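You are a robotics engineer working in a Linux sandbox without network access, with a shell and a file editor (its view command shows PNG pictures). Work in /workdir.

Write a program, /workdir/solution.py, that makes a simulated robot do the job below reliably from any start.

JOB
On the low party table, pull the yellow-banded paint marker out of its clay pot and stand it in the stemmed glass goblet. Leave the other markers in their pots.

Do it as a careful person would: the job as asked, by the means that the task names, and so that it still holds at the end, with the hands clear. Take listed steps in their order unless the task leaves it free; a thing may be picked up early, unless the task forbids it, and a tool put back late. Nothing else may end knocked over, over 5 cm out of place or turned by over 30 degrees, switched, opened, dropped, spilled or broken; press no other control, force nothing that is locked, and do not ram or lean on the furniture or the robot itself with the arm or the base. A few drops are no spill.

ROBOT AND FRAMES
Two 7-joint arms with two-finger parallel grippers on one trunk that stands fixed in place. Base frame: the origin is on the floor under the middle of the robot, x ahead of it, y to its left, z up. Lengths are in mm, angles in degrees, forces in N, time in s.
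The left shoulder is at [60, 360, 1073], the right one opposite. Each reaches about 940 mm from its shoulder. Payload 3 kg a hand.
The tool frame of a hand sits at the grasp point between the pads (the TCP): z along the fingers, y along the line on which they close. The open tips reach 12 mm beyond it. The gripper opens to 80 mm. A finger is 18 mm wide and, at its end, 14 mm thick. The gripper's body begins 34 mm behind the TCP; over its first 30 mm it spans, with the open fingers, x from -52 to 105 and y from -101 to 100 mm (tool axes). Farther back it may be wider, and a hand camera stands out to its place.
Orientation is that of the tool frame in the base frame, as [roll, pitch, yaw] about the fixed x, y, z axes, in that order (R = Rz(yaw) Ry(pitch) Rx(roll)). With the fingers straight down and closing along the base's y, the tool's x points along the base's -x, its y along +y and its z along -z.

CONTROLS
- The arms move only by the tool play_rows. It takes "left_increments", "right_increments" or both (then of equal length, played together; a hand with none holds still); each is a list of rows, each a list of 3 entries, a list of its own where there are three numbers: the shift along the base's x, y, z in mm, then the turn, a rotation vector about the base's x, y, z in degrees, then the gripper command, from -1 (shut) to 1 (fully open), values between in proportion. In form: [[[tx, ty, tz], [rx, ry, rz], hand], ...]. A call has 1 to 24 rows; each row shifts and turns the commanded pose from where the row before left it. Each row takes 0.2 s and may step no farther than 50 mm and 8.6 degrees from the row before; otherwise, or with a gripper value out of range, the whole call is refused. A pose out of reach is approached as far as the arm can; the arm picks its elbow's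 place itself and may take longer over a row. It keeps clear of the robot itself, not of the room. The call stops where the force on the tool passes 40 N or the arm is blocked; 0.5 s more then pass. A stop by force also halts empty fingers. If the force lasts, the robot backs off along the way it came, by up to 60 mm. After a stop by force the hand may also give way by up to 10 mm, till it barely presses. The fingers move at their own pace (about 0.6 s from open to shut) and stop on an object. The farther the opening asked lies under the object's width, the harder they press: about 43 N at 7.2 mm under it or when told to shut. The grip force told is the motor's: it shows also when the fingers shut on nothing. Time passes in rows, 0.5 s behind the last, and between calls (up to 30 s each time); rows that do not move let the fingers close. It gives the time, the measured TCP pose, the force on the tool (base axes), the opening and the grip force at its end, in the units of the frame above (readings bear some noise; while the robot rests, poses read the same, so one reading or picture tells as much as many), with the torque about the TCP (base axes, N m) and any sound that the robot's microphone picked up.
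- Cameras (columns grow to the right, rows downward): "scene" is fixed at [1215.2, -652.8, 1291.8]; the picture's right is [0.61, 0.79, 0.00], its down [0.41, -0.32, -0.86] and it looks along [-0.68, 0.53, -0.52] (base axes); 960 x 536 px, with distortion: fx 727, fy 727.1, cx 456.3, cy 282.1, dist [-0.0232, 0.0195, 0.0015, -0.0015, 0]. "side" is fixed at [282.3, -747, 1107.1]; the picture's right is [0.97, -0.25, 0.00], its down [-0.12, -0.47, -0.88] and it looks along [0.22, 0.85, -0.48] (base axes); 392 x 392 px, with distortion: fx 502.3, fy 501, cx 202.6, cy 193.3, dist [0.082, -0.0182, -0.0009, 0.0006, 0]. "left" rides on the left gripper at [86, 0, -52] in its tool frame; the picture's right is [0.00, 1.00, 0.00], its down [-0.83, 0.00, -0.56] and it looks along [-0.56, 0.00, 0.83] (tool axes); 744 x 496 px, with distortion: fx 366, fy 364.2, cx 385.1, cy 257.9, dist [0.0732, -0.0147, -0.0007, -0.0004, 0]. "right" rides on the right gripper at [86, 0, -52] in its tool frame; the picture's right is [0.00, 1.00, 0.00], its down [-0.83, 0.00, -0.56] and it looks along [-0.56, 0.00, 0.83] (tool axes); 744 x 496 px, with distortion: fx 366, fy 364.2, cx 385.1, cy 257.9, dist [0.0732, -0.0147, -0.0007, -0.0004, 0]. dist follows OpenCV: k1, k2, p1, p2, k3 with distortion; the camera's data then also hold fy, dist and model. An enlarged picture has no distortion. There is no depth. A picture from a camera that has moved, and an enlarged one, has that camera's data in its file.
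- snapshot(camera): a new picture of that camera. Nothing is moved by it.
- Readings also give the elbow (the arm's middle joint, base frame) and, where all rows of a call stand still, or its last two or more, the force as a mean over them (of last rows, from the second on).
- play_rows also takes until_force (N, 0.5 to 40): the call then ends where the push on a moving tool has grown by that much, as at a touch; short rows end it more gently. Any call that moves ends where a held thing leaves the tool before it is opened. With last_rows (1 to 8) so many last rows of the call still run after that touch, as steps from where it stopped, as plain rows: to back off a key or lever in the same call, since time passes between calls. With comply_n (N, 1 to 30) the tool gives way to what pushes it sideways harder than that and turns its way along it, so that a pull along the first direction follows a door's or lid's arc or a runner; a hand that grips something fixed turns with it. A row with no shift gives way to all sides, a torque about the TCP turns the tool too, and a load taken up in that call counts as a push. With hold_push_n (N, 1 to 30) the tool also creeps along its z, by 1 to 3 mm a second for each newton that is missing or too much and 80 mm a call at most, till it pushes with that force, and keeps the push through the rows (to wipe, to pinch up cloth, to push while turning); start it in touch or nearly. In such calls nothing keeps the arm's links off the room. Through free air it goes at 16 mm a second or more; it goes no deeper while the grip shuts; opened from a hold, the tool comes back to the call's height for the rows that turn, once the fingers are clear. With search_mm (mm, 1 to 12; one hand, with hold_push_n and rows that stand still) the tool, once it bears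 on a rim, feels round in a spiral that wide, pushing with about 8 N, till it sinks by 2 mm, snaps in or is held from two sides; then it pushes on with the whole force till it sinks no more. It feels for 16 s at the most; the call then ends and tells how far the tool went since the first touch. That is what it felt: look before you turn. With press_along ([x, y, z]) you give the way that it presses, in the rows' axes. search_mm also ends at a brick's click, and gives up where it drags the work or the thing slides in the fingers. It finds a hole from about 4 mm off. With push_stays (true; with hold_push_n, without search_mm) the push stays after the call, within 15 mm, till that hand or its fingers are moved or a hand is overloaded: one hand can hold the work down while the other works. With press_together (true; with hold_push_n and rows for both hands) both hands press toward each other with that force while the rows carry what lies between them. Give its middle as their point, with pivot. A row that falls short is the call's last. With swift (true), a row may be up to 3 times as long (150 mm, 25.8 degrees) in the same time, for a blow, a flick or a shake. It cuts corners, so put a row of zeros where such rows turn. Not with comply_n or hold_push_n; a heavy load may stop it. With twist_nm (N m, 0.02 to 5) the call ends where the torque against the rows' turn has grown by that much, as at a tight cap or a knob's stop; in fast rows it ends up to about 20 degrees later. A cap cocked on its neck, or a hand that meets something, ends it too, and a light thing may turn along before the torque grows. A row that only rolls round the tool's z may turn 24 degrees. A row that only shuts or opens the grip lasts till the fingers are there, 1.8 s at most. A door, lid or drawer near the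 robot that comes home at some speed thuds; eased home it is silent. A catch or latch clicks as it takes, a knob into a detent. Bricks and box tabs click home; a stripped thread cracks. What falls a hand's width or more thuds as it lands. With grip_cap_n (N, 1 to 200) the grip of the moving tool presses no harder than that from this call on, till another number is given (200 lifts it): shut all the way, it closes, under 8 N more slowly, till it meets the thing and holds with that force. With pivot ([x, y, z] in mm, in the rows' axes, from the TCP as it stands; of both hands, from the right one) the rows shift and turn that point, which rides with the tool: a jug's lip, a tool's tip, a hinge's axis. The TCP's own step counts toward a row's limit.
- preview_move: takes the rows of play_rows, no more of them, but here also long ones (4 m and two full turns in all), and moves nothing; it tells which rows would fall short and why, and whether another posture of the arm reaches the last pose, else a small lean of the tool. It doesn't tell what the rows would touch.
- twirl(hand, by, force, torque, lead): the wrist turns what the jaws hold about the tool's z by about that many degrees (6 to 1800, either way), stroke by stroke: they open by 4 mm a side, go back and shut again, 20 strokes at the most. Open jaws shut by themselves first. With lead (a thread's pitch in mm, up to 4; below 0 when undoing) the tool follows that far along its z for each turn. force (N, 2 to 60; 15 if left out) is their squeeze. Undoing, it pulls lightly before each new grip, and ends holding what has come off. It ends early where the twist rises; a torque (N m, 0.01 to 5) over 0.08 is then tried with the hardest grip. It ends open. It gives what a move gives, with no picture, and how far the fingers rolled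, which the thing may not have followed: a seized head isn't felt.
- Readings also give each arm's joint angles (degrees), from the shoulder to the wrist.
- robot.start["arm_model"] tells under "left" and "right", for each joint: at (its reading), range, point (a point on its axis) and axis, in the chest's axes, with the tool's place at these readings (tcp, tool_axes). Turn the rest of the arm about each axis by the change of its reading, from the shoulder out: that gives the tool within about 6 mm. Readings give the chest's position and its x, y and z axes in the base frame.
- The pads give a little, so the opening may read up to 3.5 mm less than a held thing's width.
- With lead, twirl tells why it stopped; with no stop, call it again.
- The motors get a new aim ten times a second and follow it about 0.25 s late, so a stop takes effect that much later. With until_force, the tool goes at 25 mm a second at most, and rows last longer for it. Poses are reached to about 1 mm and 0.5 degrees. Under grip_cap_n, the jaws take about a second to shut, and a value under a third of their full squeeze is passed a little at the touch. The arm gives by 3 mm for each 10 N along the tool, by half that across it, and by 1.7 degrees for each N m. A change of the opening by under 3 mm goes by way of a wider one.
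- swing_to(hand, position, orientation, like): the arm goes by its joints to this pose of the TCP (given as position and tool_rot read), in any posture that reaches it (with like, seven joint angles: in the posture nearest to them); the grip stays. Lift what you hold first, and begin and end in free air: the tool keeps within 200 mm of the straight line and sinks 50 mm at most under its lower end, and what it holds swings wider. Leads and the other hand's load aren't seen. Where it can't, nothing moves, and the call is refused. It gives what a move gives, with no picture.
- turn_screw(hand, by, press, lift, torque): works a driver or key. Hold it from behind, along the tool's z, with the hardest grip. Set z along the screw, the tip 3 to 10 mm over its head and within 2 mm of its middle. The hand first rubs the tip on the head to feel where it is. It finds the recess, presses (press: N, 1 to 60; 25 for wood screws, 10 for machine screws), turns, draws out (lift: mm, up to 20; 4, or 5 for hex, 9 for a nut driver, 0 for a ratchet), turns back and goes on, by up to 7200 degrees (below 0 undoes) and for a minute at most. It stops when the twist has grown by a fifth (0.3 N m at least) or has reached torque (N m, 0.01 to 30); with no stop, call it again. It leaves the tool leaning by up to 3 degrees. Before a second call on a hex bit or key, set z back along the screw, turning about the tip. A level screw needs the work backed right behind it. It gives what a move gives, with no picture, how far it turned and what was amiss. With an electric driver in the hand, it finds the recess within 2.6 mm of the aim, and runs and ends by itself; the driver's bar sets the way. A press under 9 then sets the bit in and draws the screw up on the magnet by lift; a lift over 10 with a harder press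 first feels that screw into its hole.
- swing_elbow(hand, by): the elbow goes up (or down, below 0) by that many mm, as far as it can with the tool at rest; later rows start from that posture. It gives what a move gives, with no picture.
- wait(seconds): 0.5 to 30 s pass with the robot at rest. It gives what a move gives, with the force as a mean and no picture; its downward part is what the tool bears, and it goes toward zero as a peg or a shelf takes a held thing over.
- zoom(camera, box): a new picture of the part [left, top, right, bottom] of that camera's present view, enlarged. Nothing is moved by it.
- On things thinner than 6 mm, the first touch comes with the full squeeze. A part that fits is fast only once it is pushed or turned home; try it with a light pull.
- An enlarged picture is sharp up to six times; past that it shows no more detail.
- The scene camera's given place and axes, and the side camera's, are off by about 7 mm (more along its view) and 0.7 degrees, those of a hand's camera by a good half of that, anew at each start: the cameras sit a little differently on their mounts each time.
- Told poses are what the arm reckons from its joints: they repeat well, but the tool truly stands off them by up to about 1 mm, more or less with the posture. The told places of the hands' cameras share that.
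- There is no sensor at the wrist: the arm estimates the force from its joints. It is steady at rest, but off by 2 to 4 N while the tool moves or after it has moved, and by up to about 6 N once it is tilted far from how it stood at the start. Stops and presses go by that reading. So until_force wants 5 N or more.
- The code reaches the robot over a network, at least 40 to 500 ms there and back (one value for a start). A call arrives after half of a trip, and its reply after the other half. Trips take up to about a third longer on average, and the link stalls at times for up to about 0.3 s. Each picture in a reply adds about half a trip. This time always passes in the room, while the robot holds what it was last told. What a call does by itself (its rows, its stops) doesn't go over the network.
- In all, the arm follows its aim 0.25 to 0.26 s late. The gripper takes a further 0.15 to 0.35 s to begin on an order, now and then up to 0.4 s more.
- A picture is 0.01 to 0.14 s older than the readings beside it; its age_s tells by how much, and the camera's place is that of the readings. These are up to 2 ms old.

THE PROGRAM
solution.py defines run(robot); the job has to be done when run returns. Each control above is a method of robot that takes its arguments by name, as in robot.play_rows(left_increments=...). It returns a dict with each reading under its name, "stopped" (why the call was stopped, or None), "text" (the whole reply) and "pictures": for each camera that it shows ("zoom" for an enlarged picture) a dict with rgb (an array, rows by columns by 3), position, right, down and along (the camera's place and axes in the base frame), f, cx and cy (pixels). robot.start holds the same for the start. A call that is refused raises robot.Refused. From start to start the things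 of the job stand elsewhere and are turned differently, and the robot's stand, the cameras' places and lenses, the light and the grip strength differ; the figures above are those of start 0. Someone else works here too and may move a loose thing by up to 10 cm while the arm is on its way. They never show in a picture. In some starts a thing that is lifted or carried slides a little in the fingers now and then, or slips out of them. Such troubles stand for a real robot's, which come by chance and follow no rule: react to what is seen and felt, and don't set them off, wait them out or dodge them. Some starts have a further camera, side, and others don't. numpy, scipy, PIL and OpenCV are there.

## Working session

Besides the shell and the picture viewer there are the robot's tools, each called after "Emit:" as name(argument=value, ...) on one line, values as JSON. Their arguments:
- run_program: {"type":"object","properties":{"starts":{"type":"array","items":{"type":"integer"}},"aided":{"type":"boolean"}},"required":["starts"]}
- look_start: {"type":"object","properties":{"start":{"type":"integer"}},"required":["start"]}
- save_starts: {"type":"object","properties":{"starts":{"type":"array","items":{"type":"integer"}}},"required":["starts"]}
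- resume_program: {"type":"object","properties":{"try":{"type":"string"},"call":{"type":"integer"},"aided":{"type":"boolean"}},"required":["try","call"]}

Start 0 reads:
time_s: 0.0
left_position: [553.4, 151.3, 855.9]
left_tool_rot: [180.0, 0.1, 180.0]
left_ft_force: [0.0, 0.0, 0.0]
left_ft_torque: [0.0, 0.0, 0.0]
left_finger_gap: 80.0
left_grip_force: 0.0
left_joint angles: [20.8, 18.2, 2.0, 130.4, -1.3, 31.3, 23.8]
left_elbow: [224.0, 294.0, 1347.0]
right_position: [544.0, -347.7, 896.7]
right_tool_rot: [-180.0, 0.1, 180.0]
right_ft_force: [0.0, 0.0, 0.0]
right_ft_torque: [0.0, 0.0, 0.0]
right_finger_gap: 80.0
right_grip_force: 0.2
right_joint angles: [2.4, 6.1, -1.0, 140.5, 0.2, 33.4, 1.3]
right_elbow: [175.1, -356.0, 1379.1]
chest position: [-0.1, 0.1, 1073.1]
chest axes: [[1.0, 0.0, 0.0], [0.0, 1.0, 0.0], [0.0, 0.0, 1.0]]
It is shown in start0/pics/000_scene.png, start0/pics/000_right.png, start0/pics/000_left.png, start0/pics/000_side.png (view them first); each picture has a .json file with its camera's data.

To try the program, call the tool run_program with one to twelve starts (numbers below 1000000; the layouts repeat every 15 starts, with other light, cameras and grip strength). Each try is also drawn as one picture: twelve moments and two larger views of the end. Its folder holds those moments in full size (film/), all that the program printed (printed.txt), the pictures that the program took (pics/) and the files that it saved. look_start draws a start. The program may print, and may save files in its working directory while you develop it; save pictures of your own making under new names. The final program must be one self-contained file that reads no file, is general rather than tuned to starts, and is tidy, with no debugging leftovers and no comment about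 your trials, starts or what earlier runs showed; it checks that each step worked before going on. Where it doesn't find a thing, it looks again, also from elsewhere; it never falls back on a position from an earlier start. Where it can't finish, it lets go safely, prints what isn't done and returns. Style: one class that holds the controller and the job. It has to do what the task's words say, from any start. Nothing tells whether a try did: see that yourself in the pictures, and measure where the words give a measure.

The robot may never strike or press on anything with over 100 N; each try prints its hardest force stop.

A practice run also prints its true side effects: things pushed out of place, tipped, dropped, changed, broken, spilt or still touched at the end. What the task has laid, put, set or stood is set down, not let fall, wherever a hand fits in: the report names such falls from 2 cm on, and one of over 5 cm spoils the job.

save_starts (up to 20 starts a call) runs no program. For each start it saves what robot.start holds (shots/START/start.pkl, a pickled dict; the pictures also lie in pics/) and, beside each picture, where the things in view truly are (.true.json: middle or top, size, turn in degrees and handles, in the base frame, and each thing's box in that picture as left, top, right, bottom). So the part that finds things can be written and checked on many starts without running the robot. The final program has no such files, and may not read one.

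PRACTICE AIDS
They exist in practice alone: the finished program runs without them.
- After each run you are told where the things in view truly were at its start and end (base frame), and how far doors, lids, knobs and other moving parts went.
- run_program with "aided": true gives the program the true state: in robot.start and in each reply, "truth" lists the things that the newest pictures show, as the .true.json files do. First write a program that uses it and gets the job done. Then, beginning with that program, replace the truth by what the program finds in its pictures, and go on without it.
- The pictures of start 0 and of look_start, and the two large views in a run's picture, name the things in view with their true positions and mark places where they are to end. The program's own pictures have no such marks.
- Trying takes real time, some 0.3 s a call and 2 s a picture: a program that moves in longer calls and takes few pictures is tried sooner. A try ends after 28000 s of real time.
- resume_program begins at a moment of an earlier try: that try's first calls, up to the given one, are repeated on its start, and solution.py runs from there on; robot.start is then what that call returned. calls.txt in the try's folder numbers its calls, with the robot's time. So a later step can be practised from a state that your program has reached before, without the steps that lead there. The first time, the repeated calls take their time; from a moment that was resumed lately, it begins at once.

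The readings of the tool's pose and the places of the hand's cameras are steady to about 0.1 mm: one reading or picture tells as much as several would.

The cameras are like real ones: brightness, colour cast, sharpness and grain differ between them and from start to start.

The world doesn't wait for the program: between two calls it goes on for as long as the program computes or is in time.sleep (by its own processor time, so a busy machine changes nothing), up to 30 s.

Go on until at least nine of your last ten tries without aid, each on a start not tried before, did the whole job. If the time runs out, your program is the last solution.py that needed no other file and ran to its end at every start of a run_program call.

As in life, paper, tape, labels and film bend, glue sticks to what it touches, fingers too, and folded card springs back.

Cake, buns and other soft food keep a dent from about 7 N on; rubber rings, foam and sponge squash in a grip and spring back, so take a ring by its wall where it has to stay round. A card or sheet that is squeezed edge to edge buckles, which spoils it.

```bash
cd /workdir; ls -laR . | head -50; cat start0/pics/*.json; nproc; free -g; python3 -c "import cv2, scipy, numpy, sys; print(cv2.__version__, scipy.__version__, numpy.__version__, sys.version)"
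```

```text
.:
total 16
drwxr-xr-x  4 agent agent 4096 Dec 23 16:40 .
drwxr-xr-x 22 root  root  4096 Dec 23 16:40 ..
drwxr-xr-x  2 agent agent 4096 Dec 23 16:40 pics
drwxr-xr-x  3 agent agent 4096 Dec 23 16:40 start0

./pics:
total 8
drwxr-xr-x 2 agent agent 4096 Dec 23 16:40 .
drwxr-xr-x 4 agent agent 4096 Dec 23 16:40 ..

./start0:
total 12
drwxr-xr-x 3 agent agent 4096 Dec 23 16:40 .
drwxr-xr-x 4 agent agent 4096 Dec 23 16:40 ..
drwxr-xr-x 2 agent agent 4096 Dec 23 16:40 pics

./start0/pics:
total 2064
drwxr-xr-x 2 agent agent   4096 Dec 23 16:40 .
drwxr-xr-x 3 agent agent   4096 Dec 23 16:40 ..
-rw-r--r-- 1 agent agent    268 Jan  1  1970 000_left.json
-rw-r--r-- 1 agent agent 527183 Jan  1  1970 000_left.png
-rw-r--r-- 1 agent agent    273 Jan  1  1970 000_right.json
-rw-r--r-- 1 agent agent 519827 Jan  1  1970 000_right.png
-rw-r--r-- 1 agent agent    274 Jan  1  1970 000_scene.json
-rw-r--r-- 1 agent agent 785952 Jan  1  1970 000_scene.png
-rw-r--r-- 1 agent agent    275 Jan  1  1970 000_side.json
-rw-r--r-- 1 agent agent 251844 Jan  1  1970 000_side.png
{"position": [467.0, 151.1, 906.8], "right": [-0.0003, 1.0, 0.0], "down": [0.8263, 0.0002, 0.5633], "along": [0.5633, 0.0002, -0.8263], "f": 366.0, "cx": 385.1, "cy": 257.9, "fy": 364.2, "dist": [0.0732, -0.0147, -0.0007, -0.0004, 0], "model": "radial", "age_s": 0.05}{"position": [456.4, -348.6, 947.1], "right": [-0.0003, 1.0, 0.0001], "down": [0.8262, 0.0002, 0.5634], "along": [0.5634, 0.0002, -0.8262], "f": 366.0, "cx": 385.1, "cy": 257.9, "fy": 364.2, "dist": [0.0732, -0.0147, -0.0007, -0.0004, 0], "model": "radial", "age_s": 0.053}{"position": [1215.2, -652.8, 1291.8], "right": [0.6137, 0.7895, 0.0], "down": [0.4069, -0.3163, -0.857], "along": [-0.6766, 0.526, -0.5154], "f": 727.0, "cx": 456.3, "cy": 282.1, "fy":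 727.1, "dist": [-0.0232, 0.0195, 0.0015, -0.0015, 0], "model": "radial", "age_s": 0.082}{"position": [282.3, -747.0, 1107.1], "right": [0.9692, -0.2462, 0.0], "down": [-0.1183, -0.4658, -0.8769], "along": [0.2159, 0.8499, -0.4806], "f": 502.3, "cx": 202.6, "cy": 193.3, "fy": 501.0, "dist": [0.082, -0.0182, -0.0009, 0.0006, 0], "model": "radial", "age_s": 0.103}2
               total        used        free      shared  buff/cache   available
Mem:               3           0           3           0           0           3
Swap:              0           0           0
4.12.0 1.16.1 2.3.5 3.13.15 (main, Aug  5 2026, 12:25:43) [GCC 15.3.0]
```

View /workdir/start0/pics/000_scene.png

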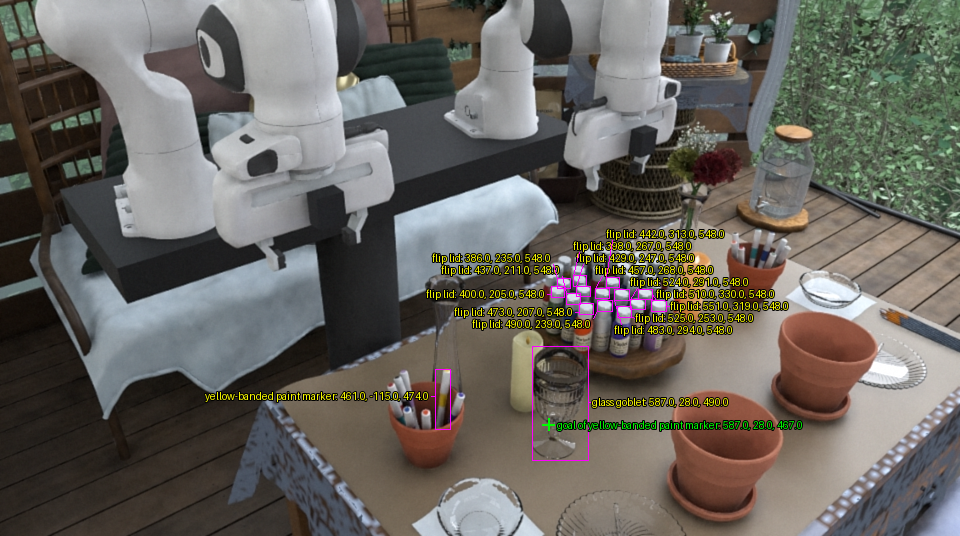

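View /workdir/start0/pics/000_right.png

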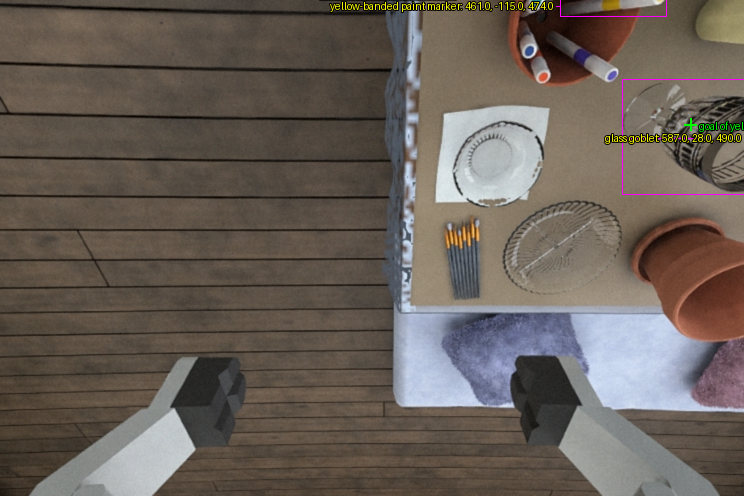

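View /workdir/start0/pics/000_left.png

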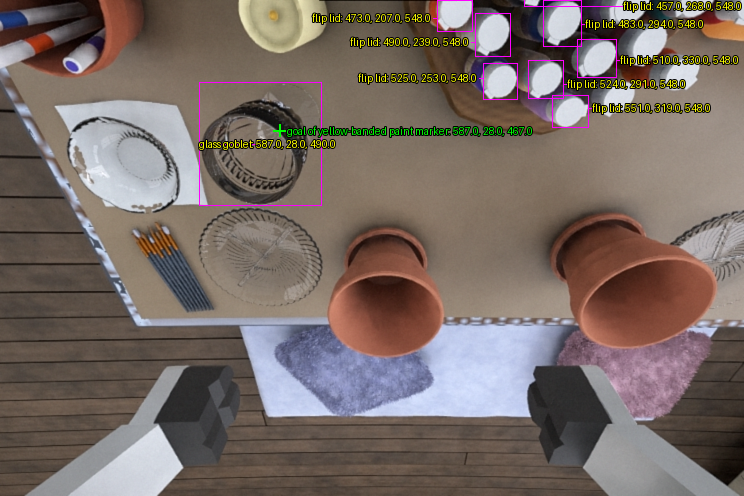

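View /workdir/start0/pics/000_side.png

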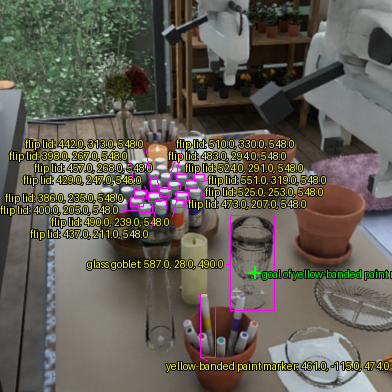

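Emit:
save_starts(starts=[0,1,2,3,4,5,6,7,8,9,10,11,12,13,14,15,16,17,18,19])

```text
shots/0: start.pkl, pics/000_scene.true.json, pics/000_right.true.json, pics/000_left.true.json, pics/000_side.true.json
shots/1: start.pkl, pics/000_scene.true.json, pics/000_right.true.json, pics/000_left.true.json, pics/000_side.true.json
shots/2: start.pkl, pics/000_scene.true.json, pics/000_right.true.json, pics/000_left.true.json, pics/000_side.true.json
shots/3: start.pkl, pics/000_scene.true.json, pics/000_right.true.json, pics/000_left.true.json, pics/000_side.true.json
shots/4: start.pkl, pics/000_scene.true.json, pics/000_right.true.json, pics/000_left.true.json, pics/000_side.true.json
shots/5: start.pkl, pics/000_scene.true.json, pics/000_right.true.json, pics/000_left.true.json, pics/000_side.true.json
shots/6: start.pkl, pics/000_scene.true.json, pics/000_right.true.json, pics/000_left.true.json, pics/000_side.true.json
shots/7: start.pkl, pics/000_scene.true.json, pics/000_right.true.json, pics/000_left.true.json, pics/000_side.true.json
shots/8: start.pkl, pics/000_scene.true.json, pics/000_right.true.json, pics/000_left.true.json, pics/000_side.true.json
shots/9: start.pkl, pics/000_scene.true.json, pics/000_right.true.json, pics/000_left.true.json, pics/000_side.true.json
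shots/10: start.pkl, pics/000_scene.true.json, pics/000_right.true.json, pics/000_left.true.json, pics/000_side.true.json
shots/11: start.pkl, pics/000_scene.true.json, pics/000_right.true.json, pics/000_left.true.json, pics/000_side.true.json
shots/12: start.pkl, pics/000_scene.true.json, pics/000_right.true.json, pics/000_left.true.json, pics/000_side.true.json
shots/13: start.pkl, pics/000_scene.true.json, pics/000_right.true.json, pics/000_left.true.json, pics/000_side.true.json
shots/14: start.pkl, pics/000_scene.true.json, pics/000_right.true.json, pics/000_left.true.json, pics/000_side.true.json
shots/15: start.pkl, pics/000_scene.true.json, pics/000_right.true.json, pics/000_left.true.json, pics/000_side.true.json
shots/16: start.pkl, pics/000_scene.true.json, pics/000_right.true.json, pics/000_left.true.json, pics/000_side.true.json
shots/17: start.pkl, pics/000_scene.true.json, pics/000_right.true.json, pics/000_left.true.json, pics/000_side.true.json
shots/18: start.pkl, pics/000_scene.true.json, pics/000_right.true.json, pics/000_left.true.json, pics/000_side.true.json
shots/19: start.pkl, pics/000_scene.true.json, pics/000_right.true.json, pics/000_left.true.json, pics/000_side.true.json
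```

```bash
cd /workdir; ls shots/0 shots/0/pics; cat shots/0/pics/000_scene.true.json; python3 -c "
import pickle
d=pickle.load(open('shots/0/start.pkl','rb'))
for k,v in d.items():
    if k=='pictures':
        for c,p in v.items(): print(c,{a:(b.shape if a=='rgb' else b) for a,b in p.items()})
    else: print(k,repr(v))
"
```

```text
shots/0:
pics
start.pkl

shots/0/pics:
000_left.json
000_left.png
000_left.true.json
000_right.json
000_right.png
000_right.true.json
000_scene.json
000_scene.png
000_scene.true.json
000_side.json
000_side.png
000_side.true.json
{"time_s": 0.0, "things": [{"name": "yellow-banded paint marker", "centre": [461.0, -115.0, 474.0], "size": [13.0, 11.0, 136.0], "yaw": 89.0, "tilt": 14, "foot_top_z": [407.0, 542.0], "box": [435, 369, 450, 429]}, {"name": "glass goblet", "centre": [587.0, 28.0, 490.0], "size": [85.0, 85.0, 179.0], "yaw": -29.0, "tilt": 0, "foot_top_z": [400.0, 579.0], "box": [532, 346, 588, 460]}, {"name": "flip lid", "centre": [473.0, 207.0, 548.0], "handles": [[483.0, 198.0, 550.0]], "moves": "turns", "axis": [-0.68, -0.73, 0.0], "pivot": [463.0, 216.0, 543.0], "now": -0.0, "shut_open": [0.0, 150.0], "box": [579, 303, 593, 314]}, {"name": "flip lid", "centre": [525.0, 253.0, 548.0], "handles": [[535.0, 243.0, 550.0]], "moves": "turns", "axis": [-0.69, -0.73, 0.0], "pivot": [515.0, 262.0, 543.0], "now": -0.0, "shut_open": [0.0, 150.0], "box": [617, 306, 631, 317]}, {"name": "flip lid", "centre": [490.0, 239.0, 548.0], "handles": [[502.0, 233.0, 550.0]], "moves": "turns", "axis": [-0.44, -0.9, 0.0], "pivot": [478.0, 245.0, 543.0], "now": -0.0, "shut_open": [0.0, 150.0], "box": [597, 300, 612, 311]}, {"name": "flip lid", "centre": [437.0, 211.0, 548.0], "handles": [[443.0, 199.0, 550.0]], "moves": "turns", "axis": [-0.89, -0.46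, 0.0], "pivot": [431.0, 222.0, 543.0], "now": -0.0, "shut_open": [0.0, 150.0], "box": [566, 293, 580, 304]}, {"name": "flip lid", "centre": [524.0, 291.0, 548.0], "handles": [[536.0, 284.0, 550.0]], "moves": "turns", "axis": [-0.48, -0.88, 0.0], "pivot": [512.0, 297.0, 543.0], "now": -0.0, "shut_open": [0.0, 150.0], "box": [630, 299, 645, 309]}, {"name": "flip lid", "centre": [457.0, 268.0, 548.0], "handles": [[471.0, 265.0, 550.0]], "moves": "turns", "axis": [-0.18, -0.98, 0.0], "pivot": [444.0, 270.0, 543.0], "now": -0.0, "shut_open": [0.0, 150.0], "box": [595, 288, 609, 298]}, {"name": "flip lid", "centre": [429.0, 247.0, 548.0], "handles": [[439.0, 239.0, 550.0]], "moves": "turns", "axis": [-0.6, -0.8, 0.0], "pivot": [418.0, 255.0, 543.0], "now": -0.0, "shut_open": [0.0, 150.0], "box": [576, 286, 590, 296]}, {"name": "flip lid", "centre": [483.0, 294.0, 548.0], "handles": [[496.0, 289.0, 550.0]], "moves": "turns", "axis": [-0.32, -0.95, 0.0], "pivot": [471.0, 298.0, 543.0], "now": -0.0, "shut_open": [0.0, 150.0], "box": [614, 289, 629, 300]}, {"name": "flip lid", "centre": [400.0, 205.0, 548.0], "handles": [[412.0, 197.0, 550.0]], "moves": "turns", "axis": [-0.55, -0.83, 0.0], "pivot": [389.0, 212.0, 543.0], "now": -0.0, "shut_open": [0.0, 150.0], "box": [551, 286, 564, 297]}, {"name": "flip lid", "centre": [551.0, 319.0, 548.0], "handles": [[550.0, 333.0, 550.0]], "moves": "turns", "axis": [1.0, 0.08, 0.0], "pivot": [552.0, 306.0, 543.0], "now": -0.0, "shut_open": [0.0, 150.0], "box": [651, 300, 666, 311]}, {"name": "flip lid", "centre": [510.0, 330.0, 548.0], "handles": [[518.0, 319.0, 550.0]], "moves": "turns", "axis": [-0.77, -0.63, 0.0], "pivot": [501.0, 340.0, 543.0], "now": -0.0, "shut_open": [0.0, 150.0], "box": [638, 289, 652, 299]}, {"name": "flip lid", "centre":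 [386.0, 235.0, 548.0], "handles": [[395.0, 225.0, 550.0]], "moves": "turns", "axis": [-0.75, -0.66, 0.0], "pivot": [378.0, 245.0, 543.0], "now": -0.0, "shut_open": [0.0, 150.0], "box": [557, 278, 570, 288]}, {"name": "flip lid", "centre": [398.0, 267.0, 548.0], "handles": [[410.0, 262.0, 550.0]], "moves": "turns", "axis": [-0.41, -0.91, 0.0], "pivot": [386.0, 273.0, 543.0], "now": -0.0, "shut_open": [0.0, 150.0], "box": [573, 275, 586, 286]}, {"name": "flip lid", "centre": [442.0, 313.0, 548.0], "handles": [[448.0, 300.0, 550.0]], "moves": "turns", "axis": [-0.91, -0.41, 0.0], "pivot": [437.0, 325.0, 543.0], "now": -0.0, "shut_open": [0.0, 150.0], "box": [606, 277, 619, 287]}]}stopped None
text 'time_s: 0.0\nleft_position: [553.4, 151.3, 855.9]\nleft_tool_rot: [180.0, 0.1, 180.0]\nleft_ft_force: [0.0, 0.0, 0.0]\nleft_ft_torque: [0.0, 0.0, 0.0]\nleft_finger_gap: 80.0\nleft_grip_force: 0.0\nleft_joint angles: [20.8, 18.2, 2.0, 130.4, -1.3, 31.3, 23.8]\nleft_elbow: [224.0, 294.0, 1347.0]\nright_position: [544.0, -347.7, 896.7]\nright_tool_rot: [-180.0, 0.1, 180.0]\nright_ft_force: [0.0, 0.0, 0.0]\nright_ft_torque: [0.0, 0.0, 0.0]\nright_finger_gap: 80.0\nright_grip_force: 0.2\nright_joint angles: [2.4, 6.1, -1.0, 140.5, 0.2, 33.4, 1.3]\nright_elbow: [175.1, -356.0, 1379.1]\nchest position: [-0.1, 0.1, 1073.1]\nchest axes: [[1.0, 0.0, 0.0], [0.0, 1.0, 0.0], [0.0, 0.0, 1.0]]'
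time_s 0.0
left_position [553.4, 151.3, 855.9]
left_tool_rot [180.0, 0.1, 180.0]
left_ft_force [0.0, 0.0, 0.0]
left_ft_torque [0.0, 0.0, 0.0]
left_finger_gap 80.0
left_grip_force 0.0
left_joint angles [20.8, 18.2, 2.0, 130.4, -1.3, 31.3, 23.8]
left_elbow [224.0, 294.0, 1347.0]
right_position [544.0, -347.7, 896.7]
right_tool_rot [-180.0, 0.1, 180.0]
right_ft_force [0.0, 0.0, 0.0]
right_ft_torque [0.0, 0.0, 0.0]
right_finger_gap 80.0
right_grip_force 0.2
right_joint angles [2.4, 6.1, -1.0, 140.5, 0.2, 33.4, 1.3]
right_elbow [175.1, -356.0, 1379.1]
chest position [-0.1, 0.1, 1073.1]
chest axes [[1.0, 0.0, 0.0], [0.0, 1.0, 0.0], [0.0, 0.0, 1.0]]
scene {'position': array([1215.2, -652.8, 1291.8]), 'right': array([0.6137, 0.7895, 0.    ]), 'down': array([ 0.4069, -0.3163, -0.857 ]), 'along': array([-0.6766,  0.526 , -0.5154]), 'f': 727.0, 'cx': 456.3, 'cy': 282.1, 'fy': 727.1, 'dist': array([-0.0232,  0.0195,  0.0015, -0.0015,  0.    ]), 'model': 'radial', 'age_s': 0.082, 'rgb': (536, 960, 3)}
right {'position': array([ 456.4, -348.6,  947.1]), 'right': array([-3.e-04,  1.e+00,  1.e-04]), 'down': array([8.262e-01, 2.000e-04, 5.634e-01]), 'along': array([ 5.634e-01,  2.000e-04, -8.262e-01]), 'f': 366.0, 'cx': 385.1, 'cy': 257.9, 'fy': 364.2, 'dist': array([ 0.0732, -0.0147, -0.0007, -0.0004,  0.    ]), 'model': 'radial', 'age_s': 0.053, 'rgb': (496, 744, 3)}
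left {'position': array([467. , 151.1, 906.8]), 'right': array([-3.e-04,  1.e+00,  0.e+00]), 'down': array([8.263e-01, 2.000e-04, 5.633e-01]), 'along': array([ 5.633e-01,  2.000e-04, -8.263e-01]), 'f': 366.0, 'cx': 385.1, 'cy': 257.9, 'fy': 364.2, 'dist': array([ 0.0732, -0.0147, -0.0007, -0.0004,  0.    ]), 'model': 'radial', 'age_s': 0.05, 'rgb': (496, 744, 3)}
side {'position': array([ 282.3, -747. , 1107.1]), 'right': array([ 0.9692, -0.2462,  0.    ]), 'down': array([-0.1183, -0.4658, -0.8769]), 'along': array([ 0.2159,  0.8499, -0.4806]), 'f': 502.3, 'cx': 202.6, 'cy': 193.3, 'fy': 501.0, 'dist': array([ 0.082 , -0.0182, -0.0009,  0.0006,  0.    ]), 'model': 'radial', 'age_s': 0.103, 'rgb': (392, 392, 3)}
arm_model {'left': {'at': [20.81, 18.18, 2.05, 130.44, -1.27, 31.31, 23.83], 'range': [[-164.0, 164.0], [-99.0, 99.0], [-164.0, 164.0], [6.0, 174.0], [-164.0, 164.0], [-33.0, 179.0], [-209.0, 119.0]], 'point': [[60.0, 360.0, 0.0], [60.0, 360.0, 0.0], [152.2, 325.0, 300.2], [224.3, 294.4, 274.5], [472.5, 186.9, -10.3], [472.5, 186.9, -10.3], [553.2, 151.3, -117.2]], 'axis': [[0.0, 0.0, -1.0], [0.3552, 0.9348, 0.0], [-0.2917, 0.1108, -0.9501], [0.3867, 0.9222, -0.0111], [-0.4767, 0.2102, 0.8536], [0.404, 0.9148, 0.0004], [-0.0015, 0.0003, 1.0]], 'slides': [False, False, False, False, False, False, False], 'tcp': [553.3, 151.3, -217.2], 'tool_axes': [[-1.0, 0.0, -0.0015], [0.0, 1.0, -0.0003], [0.0015, -0.0003, -1.0]]}, 'right': {'at': [2.44, 6.05, -0.96, 140.51, 0.18, 33.36, 1.33], 'range': [[-164.0, 164.0], [-99.0, 99.0], [-164.0, 164.0], [6.0, 174.0], [-164.0, 164.0], [-33.0, 179.0], [-209.0, 119.0]], 'point': [[60.0, -360.0, 0.0], [60.0, -360.0, 0.0], [93.3, -358.6, 314.2], [175.3, -356.5, 305.5], [455.7, -349.7, 30.6], [455.7, -349.7, 30.6], [543.8, -347.6, -76.3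]], 'axis': [[0.0, 0.0, 1.0], [-0.0426, 0.9991, 0.0], [0.1054, 0.0045, 0.9944], [-0.0259, 0.9997, -0.0018], [0.5509, 0.0128, -0.8345], [-0.0233, 0.9997, -0.0001], [0.0014, 0.0, -1.0]], 'slides': [False, False, False, False, False, False, False], 'tcp': [543.9, -347.7, -176.3], 'tool_axes': [[-1.0, -0.0001, -0.0014], [-0.0001, 1.0, 0.0], [0.0014, 0.0, -1.0]]}}
```

```bash
cd /workdir; mkdir -p dev; python3 -c "
import pickle,json,glob,cv2,numpy as np
ims=[]
for s in range(20):
    d=pickle.load(open(f'shots/{s}/start.pkl','rb'))
    th={}
    for f in glob.glob(f'shots/{s}/pics/*.true.json'):
        for t in json.load(open(f))['things']:
            if t['name']!='flip lid': th[t['name']]=t
    print(s,list(d['pictures']),d['left_position'],d['right_position'],d['chest position'],d['pictures']['scene']['position'], d['pictures']['scene']['rgb'].shape)
    for n,t in th.items(): print('    ',n,{k:v for k,v in t.items() if k not in('name','box')})
    ims.append(cv2.resize(d['pictures']['scene']['rgb'][:,:,::-1],(960,536)))
for k in range(4):
    cv2.imwrite(f'dev/sc{k}.png',np.vstack([np.hstack(ims[4*k:4*k+2]),np.hstack(ims[4*k+2:4*k+4])]))
"
```

```text
0 ['scene', 'right', 'left', 'side'] [553.4, 151.3, 855.9] [544.0, -347.7, 896.7] [-0.1, 0.1, 1073.1] [1215.2 -652.8 1291.8] (536, 960, 3)
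     yellow-banded paint marker {'centre': [461.0, -115.0, 474.0], 'size': [13.0, 11.0, 136.0], 'yaw': 89.0, 'tilt': 14, 'foot_top_z': [407.0, 542.0]}
     glass goblet {'centre': [587.0, 28.0, 490.0], 'size': [85.0, 85.0, 179.0], 'yaw': -29.0, 'tilt': 0, 'foot_top_z': [400.0, 579.0]}
1 ['scene', 'right', 'left', 'side'] [550.2, 162.8, 893.6] [612.2, -309.9, 880.9] [-0.0, 0.1, 1072.8] [ 853.7 -273.4 1334.6] (536, 960, 3)
     yellow-banded paint marker {'centre': [461.0, -65.0, 474.0], 'size': [13.0, 11.0, 136.0], 'yaw': 89.0, 'tilt': 14, 'foot_top_z': [407.0, 542.0]}
     glass goblet {'centre': [574.0, 104.0, 490.0], 'size': [85.0, 85.0, 179.0], 'yaw': -96.0, 'tilt': 0, 'foot_top_z': [400.0, 579.0]}
2 ['scene', 'right', 'left', 'side'] [566.7, 230.3, 873.6] [553.8, -266.1, 863.1] [0.0, -0.0, 1073.1] [ 896.3 -428.1 1173.7] (536, 960, 3)
     yellow-banded paint marker {'centre': [511.0, -114.0, 474.0], 'size': [13.0, 11.0, 136.0], 'yaw': 89.0, 'tilt': 14, 'foot_top_z': [407.0, 542.0]}
     glass goblet {'centre': [621.0, 52.0, 490.0], 'size': [85.0, 85.0, 179.0], 'yaw': 5.0, 'tilt': 0, 'foot_top_z': [400.0, 579.0]}
3 ['scene', 'right', 'left', 'side'] [620.9, 256.5, 793.5] [485.2, -245.6, 799.6] [-0.0, -0.1, 1073.2] [ 847.5 -360.6 1229.9] (536, 960, 3)
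     yellow-banded paint marker {'centre': [461.0, -65.0, 474.0], 'size': [13.0, 11.0, 136.0], 'yaw': 89.0, 'tilt': 14, 'foot_top_z': [407.0, 542.0]}
     glass goblet {'centre': [599.0, 75.0, 490.0], 'size': [85.0, 85.0, 179.0], 'yaw': 47.0, 'tilt': 0, 'foot_top_z': [400.0, 579.0]}
     paint bottle {'centre': [525.0, 303.0, 497.0], 'size': [32.0, 32.0, 91.0], 'yaw': 47.0, 'tilt': 0, 'foot_top_z': [452.0, 543.0]}
4 ['scene', 'right', 'left', 'side'] [508.3, 167.0, 893.5] [460.5, -260.2, 833.4] [0.1, -0.1, 1072.9] [ 862.2   37.7 1292.4] (536, 960, 3)
     yellow-banded paint marker {'centre': [461.0, -115.0, 474.0], 'size': [13.0, 11.0, 136.0], 'yaw': 89.0, 'tilt': 14, 'foot_top_z': [407.0, 542.0]}
     glass goblet {'centre': [591.0, -6.0, 490.0], 'size': [85.0, 85.0, 179.0], 'yaw': -94.0, 'tilt': 0, 'foot_top_z': [400.0, 579.0]}
     teal-banded paint marker {'centre': [461.0, -192.0, 474.0], 'size': [13.0, 11.0, 136.0], 'yaw': 91.0, 'tilt': 14, 'foot_top_z': [407.0, 542.0]}
     blue-banded paint marker {'centre': [487.0, -191.0, 474.0], 'size': [13.0, 11.0, 136.0], 'yaw': 88.0, 'tilt': 14, 'foot_top_z': [406.0, 542.0]}
     red-banded paint marker {'centre': [442.0, -181.0, 474.0], 'size': [13.0, 11.0, 136.0], 'yaw': 91.0, 'tilt': 14, 'foot_top_z': [406.0, 542.0]}
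     orange-banded paint marker {'centre': [504.0, -177.0, 475.0], 'size': [13.0, 11.0, 136.0], 'yaw': 89.0, 'tilt': 14, 'foot_top_z': [407.0, 543.0]}
5 ['scene', 'right', 'left', 'side'] [611.6, 286.4, 864.0] [494.8, -262.0, 865.3] [0.2, -0.1, 1073.1] [1062.1 -138.9 1182. ] (536, 960, 3)
     yellow-banded paint marker {'centre': [461.0, -65.0, 474.0], 'size': [13.0, 11.0, 136.0], 'yaw': 89.0, 'tilt': 14, 'foot_top_z': [407.0, 542.0]}
     glass goblet {'centre': [608.0, 50.0, 490.0], 'size': [85.0, 85.0, 179.0], 'yaw': -8.0, 'tilt': 0, 'foot_top_z': [400.0, 579.0]}
6 ['scene', 'right', 'left', 'side'] [580.0, 169.7, 894.5] [527.6, -239.8, 897.8] [0.1, 0.1, 1073.0] [ 964.2 -224.5 1207.7] (536, 960, 3)
     yellow-banded paint marker {'centre': [461.0, -65.0, 474.0], 'size': [13.0, 11.0, 136.0], 'yaw': 89.0, 'tilt': 14, 'foot_top_z': [407.0, 542.0]}
     glass goblet {'centre': [590.0, 56.0, 490.0], 'size': [85.0, 85.0, 179.0], 'yaw': -155.0, 'tilt': 0, 'foot_top_z': [400.0, 579.0]}
7 ['scene', 'right', 'left', 'side'] [505.0, 220.5, 854.2] [560.6, -171.6, 887.6] [-0.2, 0.1, 1073.0] [ 968.5 -364.  1067.1] (536, 960, 3)
     yellow-banded paint marker {'centre': [511.0, -14.0, 474.0], 'size': [13.0, 11.0, 136.0], 'yaw': 89.0, 'tilt': 14, 'foot_top_z': [407.0, 542.0]}
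     glass goblet {'centre': [641.0, 117.0, 490.0], 'size': [85.0, 85.0, 179.0], 'yaw': -96.0, 'tilt': 0, 'foot_top_z': [400.0, 579.0]}
8 ['scene', 'right', 'left', 'side'] [559.1, 198.8, 803.7] [553.8, -243.6, 883.1] [0.0, 0.1, 1073.1] [ 290.9 -520.5 1255. ] (536, 960, 3)
     yellow-banded paint marker {'centre': [461.0, -65.0, 474.0], 'size': [13.0, 11.0, 136.0], 'yaw': 89.0, 'tilt': 14, 'foot_top_z': [407.0, 542.0]}
     glass goblet {'centre': [583.0, 114.0, 490.0], 'size': [85.0, 85.0, 179.0], 'yaw': 172.0, 'tilt': 0, 'foot_top_z': [400.0, 579.0]}
9 ['scene', 'right', 'left', 'side'] [628.9, 118.7, 876.6] [553.0, -284.5, 881.8] [0.2, -0.0, 1073.0] [1065.1 -136.1 1164.4] (536, 960, 3)
     yellow-banded paint marker {'centre': [511.0, -114.0, 474.0], 'size': [13.0, 11.0, 136.0], 'yaw': 89.0, 'tilt': 14, 'foot_top_z': [407.0, 542.0]}
     glass goblet {'centre': [643.0, 4.0, 490.0], 'size': [85.0, 85.0, 179.0], 'yaw': 131.0, 'tilt': 0, 'foot_top_z': [400.0, 579.0]}
10 ['scene', 'right', 'left', 'side'] [563.7, 170.1, 839.9] [488.6, -164.9, 873.3] [0.1, -0.0, 1072.9] [ 987.6  -88.5 1165. ] (536, 960, 3)
     yellow-banded paint marker {'centre': [461.0, -65.0, 474.0], 'size': [13.0, 11.0, 136.0], 'yaw': 89.0, 'tilt': 14, 'foot_top_z': [407.0, 542.0]}
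     glass goblet {'centre': [606.0, 93.0, 490.0], 'size': [85.0, 85.0, 179.0], 'yaw': -171.0, 'tilt': 0, 'foot_top_z': [400.0, 579.0]}
     paint bottle {'centre': [473.0, 258.0, 497.0], 'size': [32.0, 32.0, 91.0], 'yaw': 47.0, 'tilt': 0, 'foot_top_z': [452.0, 543.0]}
11 ['scene', 'right', 'left', 'side'] [498.7, 233.4, 851.0] [513.9, -261.3, 878.7] [0.0, 0.1, 1073.1] [1065.2  -33.8 1115.6] (536, 960, 3)
     yellow-banded paint marker {'centre': [461.0, -65.0, 474.0], 'size': [13.0, 11.0, 136.0], 'yaw': 89.0, 'tilt': 14, 'foot_top_z': [407.0, 542.0]}
     glass goblet {'centre': [592.0, 70.0, 490.0], 'size': [85.0, 85.0, 179.0], 'yaw': -38.0, 'tilt': 0, 'foot_top_z': [400.0, 579.0]}
12 ['scene', 'right', 'left', 'side'] [549.2, 196.6, 900.0] [488.5, -343.4, 865.9] [-0.2, 0.0, 1073.0] [1306.6 -234.3 1414.1] (536, 960, 3)
     yellow-banded paint marker {'centre': [461.0, -115.0, 474.0], 'size': [13.0, 11.0, 136.0], 'yaw': 89.0, 'tilt': 14, 'foot_top_z': [407.0, 542.0]}
     glass goblet {'centre': [576.0, 41.0, 490.0], 'size': [85.0, 85.0, 179.0], 'yaw': -179.0, 'tilt': 0, 'foot_top_z': [400.0, 579.0]}
13 ['scene', 'right', 'left', 'side'] [590.1, 179.0, 838.6] [571.6, -211.1, 856.1] [0.0, 0.1, 1073.0] [ 351.2 -639.2 1070.1] (536, 960, 3)
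     yellow-banded paint marker {'centre': [461.0, -65.0, 474.0], 'size': [13.0, 11.0, 136.0], 'yaw': 89.0, 'tilt': 14, 'foot_top_z': [407.0, 542.0]}
     glass goblet {'centre': [592.0, 80.0, 490.0], 'size': [85.0, 85.0, 179.0], 'yaw': -41.0, 'tilt': 0, 'foot_top_z': [400.0, 579.0]}
     paint bottle {'centre': [473.0, 258.0, 497.0], 'size': [32.0, 32.0, 91.0], 'yaw': 47.0, 'tilt': 0, 'foot_top_z': [452.0, 543.0]}
14 ['scene', 'right', 'left', 'side'] [593.2, 183.7, 812.9] [550.9, -329.2, 864.4] [-0.1, -0.0, 1073.1] [ 888.7 -126.7 1307.8] (536, 960, 3)
     yellow-banded paint marker {'centre': [461.0, -65.0, 474.0], 'size': [13.0, 11.0, 136.0], 'yaw': 89.0, 'tilt': 14, 'foot_top_z': [407.0, 542.0]}
     glass goblet {'centre': [569.0, 62.0, 490.0], 'size': [85.0, 85.0, 179.0], 'yaw': -91.0, 'tilt': 0, 'foot_top_z': [400.0, 579.0]}
     paint bottle {'centre': [473.0, 257.0, 497.0], 'size': [32.0, 32.0, 91.0], 'yaw': 47.0, 'tilt': 0, 'foot_top_z': [452.0, 543.0]}
15 ['scene', 'right', 'left', 'side'] [545.4, 95.2, 814.4] [600.8, -330.9, 831.5] [-0.0, -0.1, 1072.9] [  80.3 -550.  1190.9] (536, 960, 3)
     yellow-banded paint marker {'centre': [461.0, -115.0, 474.0], 'size': [13.0, 11.0, 136.0], 'yaw': 89.0, 'tilt': 14, 'foot_top_z': [407.0, 542.0]}
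     glass goblet {'centre': [587.0, 28.0, 490.0], 'size': [85.0, 85.0, 179.0], 'yaw': -29.0, 'tilt': 0, 'foot_top_z': [400.0, 579.0]}
     paint bottle {'centre': [473.0, 208.0, 497.0], 'size': [32.0, 32.0, 91.0], 'yaw': 47.0, 'tilt': 0, 'foot_top_z': [452.0, 543.0]}
     flameless candle {'centre': [478.0, 60.0, 473.0], 'size': [52.0, 51.0, 147.0], 'yaw': -120.0, 'tilt': 0, 'foot_top_z': [400.0, 547.0]}
16 ['scene', 'right', 'left', 'side'] [611.1, 232.6, 854.5] [578.8, -298.8, 864.6] [-0.0, -0.2, 1073.1] [ 238.3  552.7 1221.9] (536, 960, 3)
     yellow-banded paint marker {'centre': [461.0, -65.0, 474.0], 'size': [13.0, 11.0, 136.0], 'yaw': 89.0, 'tilt': 14, 'foot_top_z': [407.0, 542.0]}
     glass goblet {'centre': [574.0, 104.0, 490.0], 'size': [85.0, 85.0, 179.0], 'yaw': -96.0, 'tilt': 0, 'foot_top_z': [400.0, 579.0]}
17 ['scene', 'right', 'left', 'side'] [535.7, 125.0, 819.3] [549.4, -375.5, 828.9] [-0.0, 0.1, 1073.2] [ 867.4  621.1 1413.7] (536, 960, 3)
     yellow-banded paint marker {'centre': [511.0, -114.0, 474.0], 'size': [13.0, 11.0, 136.0], 'yaw': 89.0, 'tilt': 14, 'foot_top_z': [407.0, 542.0]}
     glass goblet {'centre': [621.0, 52.0, 490.0], 'size': [85.0, 85.0, 179.0], 'yaw': 5.0, 'tilt': 0, 'foot_top_z': [400.0, 579.0]}
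     paint bottle {'centre': [523.0, 208.0, 497.0], 'size': [32.0, 32.0, 91.0], 'yaw': 47.0, 'tilt': 0, 'foot_top_z': [452.0, 543.0]}
18 ['scene', 'right', 'left', 'side'] [611.9, 276.9, 793.5] [456.7, -252.6, 819.2] [0.0, -0.1, 1073.1] [1097.4  -26.7 1094.8] (536, 960, 3)
     yellow-banded paint marker {'centre': [461.0, -65.0, 474.0], 'size': [13.0, 11.0, 136.0], 'yaw': 89.0, 'tilt': 14, 'foot_top_z': [407.0, 542.0]}
     glass goblet {'centre': [599.0, 75.0, 490.0], 'size': [85.0, 85.0, 179.0], 'yaw': 47.0, 'tilt': 0, 'foot_top_z': [400.0, 579.0]}
19 ['scene', 'right', 'left', 'side'] [613.6, 173.4, 893.4] [549.0, -302.1, 799.5] [-0.0, 0.2, 1073.1] [ 909.2    3.5 1333.2] (536, 960, 3)
     yellow-banded paint marker {'centre': [461.0, -115.0, 474.0], 'size': [13.0, 11.0, 136.0], 'yaw': 89.0, 'tilt': 14, 'foot_top_z': [407.0, 542.0]}
     glass goblet {'centre': [591.0, -6.0, 490.0], 'size': [85.0, 85.0, 179.0], 'yaw': -94.0, 'tilt': 0, 'foot_top_z': [400.0, 579.0]}
     blue-banded paint marker {'centre': [487.0, -191.0, 474.0], 'size': [13.0, 11.0, 136.0], 'yaw': 88.0, 'tilt': 14, 'foot_top_z': [406.0, 542.0]}
     orange-banded paint marker {'centre': [504.0, -177.0, 475.0], 'size': [13.0, 11.0, 136.0], 'yaw': 89.0, 'tilt': 14, 'foot_top_z': [407.0, 543.0]}
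     teal-banded paint marker {'centre': [461.0, -192.0, 474.0], 'size': [13.0, 11.0, 136.0], 'yaw': 91.0, 'tilt': 14, 'foot_top_z': [407.0, 542.0]}
     red-banded paint marker {'centre': [442.0, -181.0, 474.0], 'size': [13.0, 11.0, 136.0], 'yaw': 91.0, 'tilt': 14, 'foot_top_z': [406.0, 542.0]}
     purple-banded paint marker {'centre': [505.0, -129.0, 474.0], 'size': [13.0, 11.0, 136.0], 'yaw': 91.0, 'tilt': 14, 'foot_top_z': [407.0, 542.0]}
     black-banded paint marker {'centre': [440.0, -165.0, 472.0], 'size': [13.0, 11.0, 136.0], 'yaw': 94.0, 'tilt': 22, 'foot_top_z': [407.0, 538.0]}
     pink-banded paint marker {'centre': [430.0, -157.0, 474.0], 'size': [13.0, 11.0, 136.0], 'yaw': 90.0, 'tilt': 14, 'foot_top_z': [407.0, 542.0]}
     medium clay pot {'centre': [472.0, -153.0, 453.0], 'size': [121.0, 121.0, 107.0], 'yaw': 126.0, 'tilt': 0, 'foot_top_z': [400.0, 507.0]}
```

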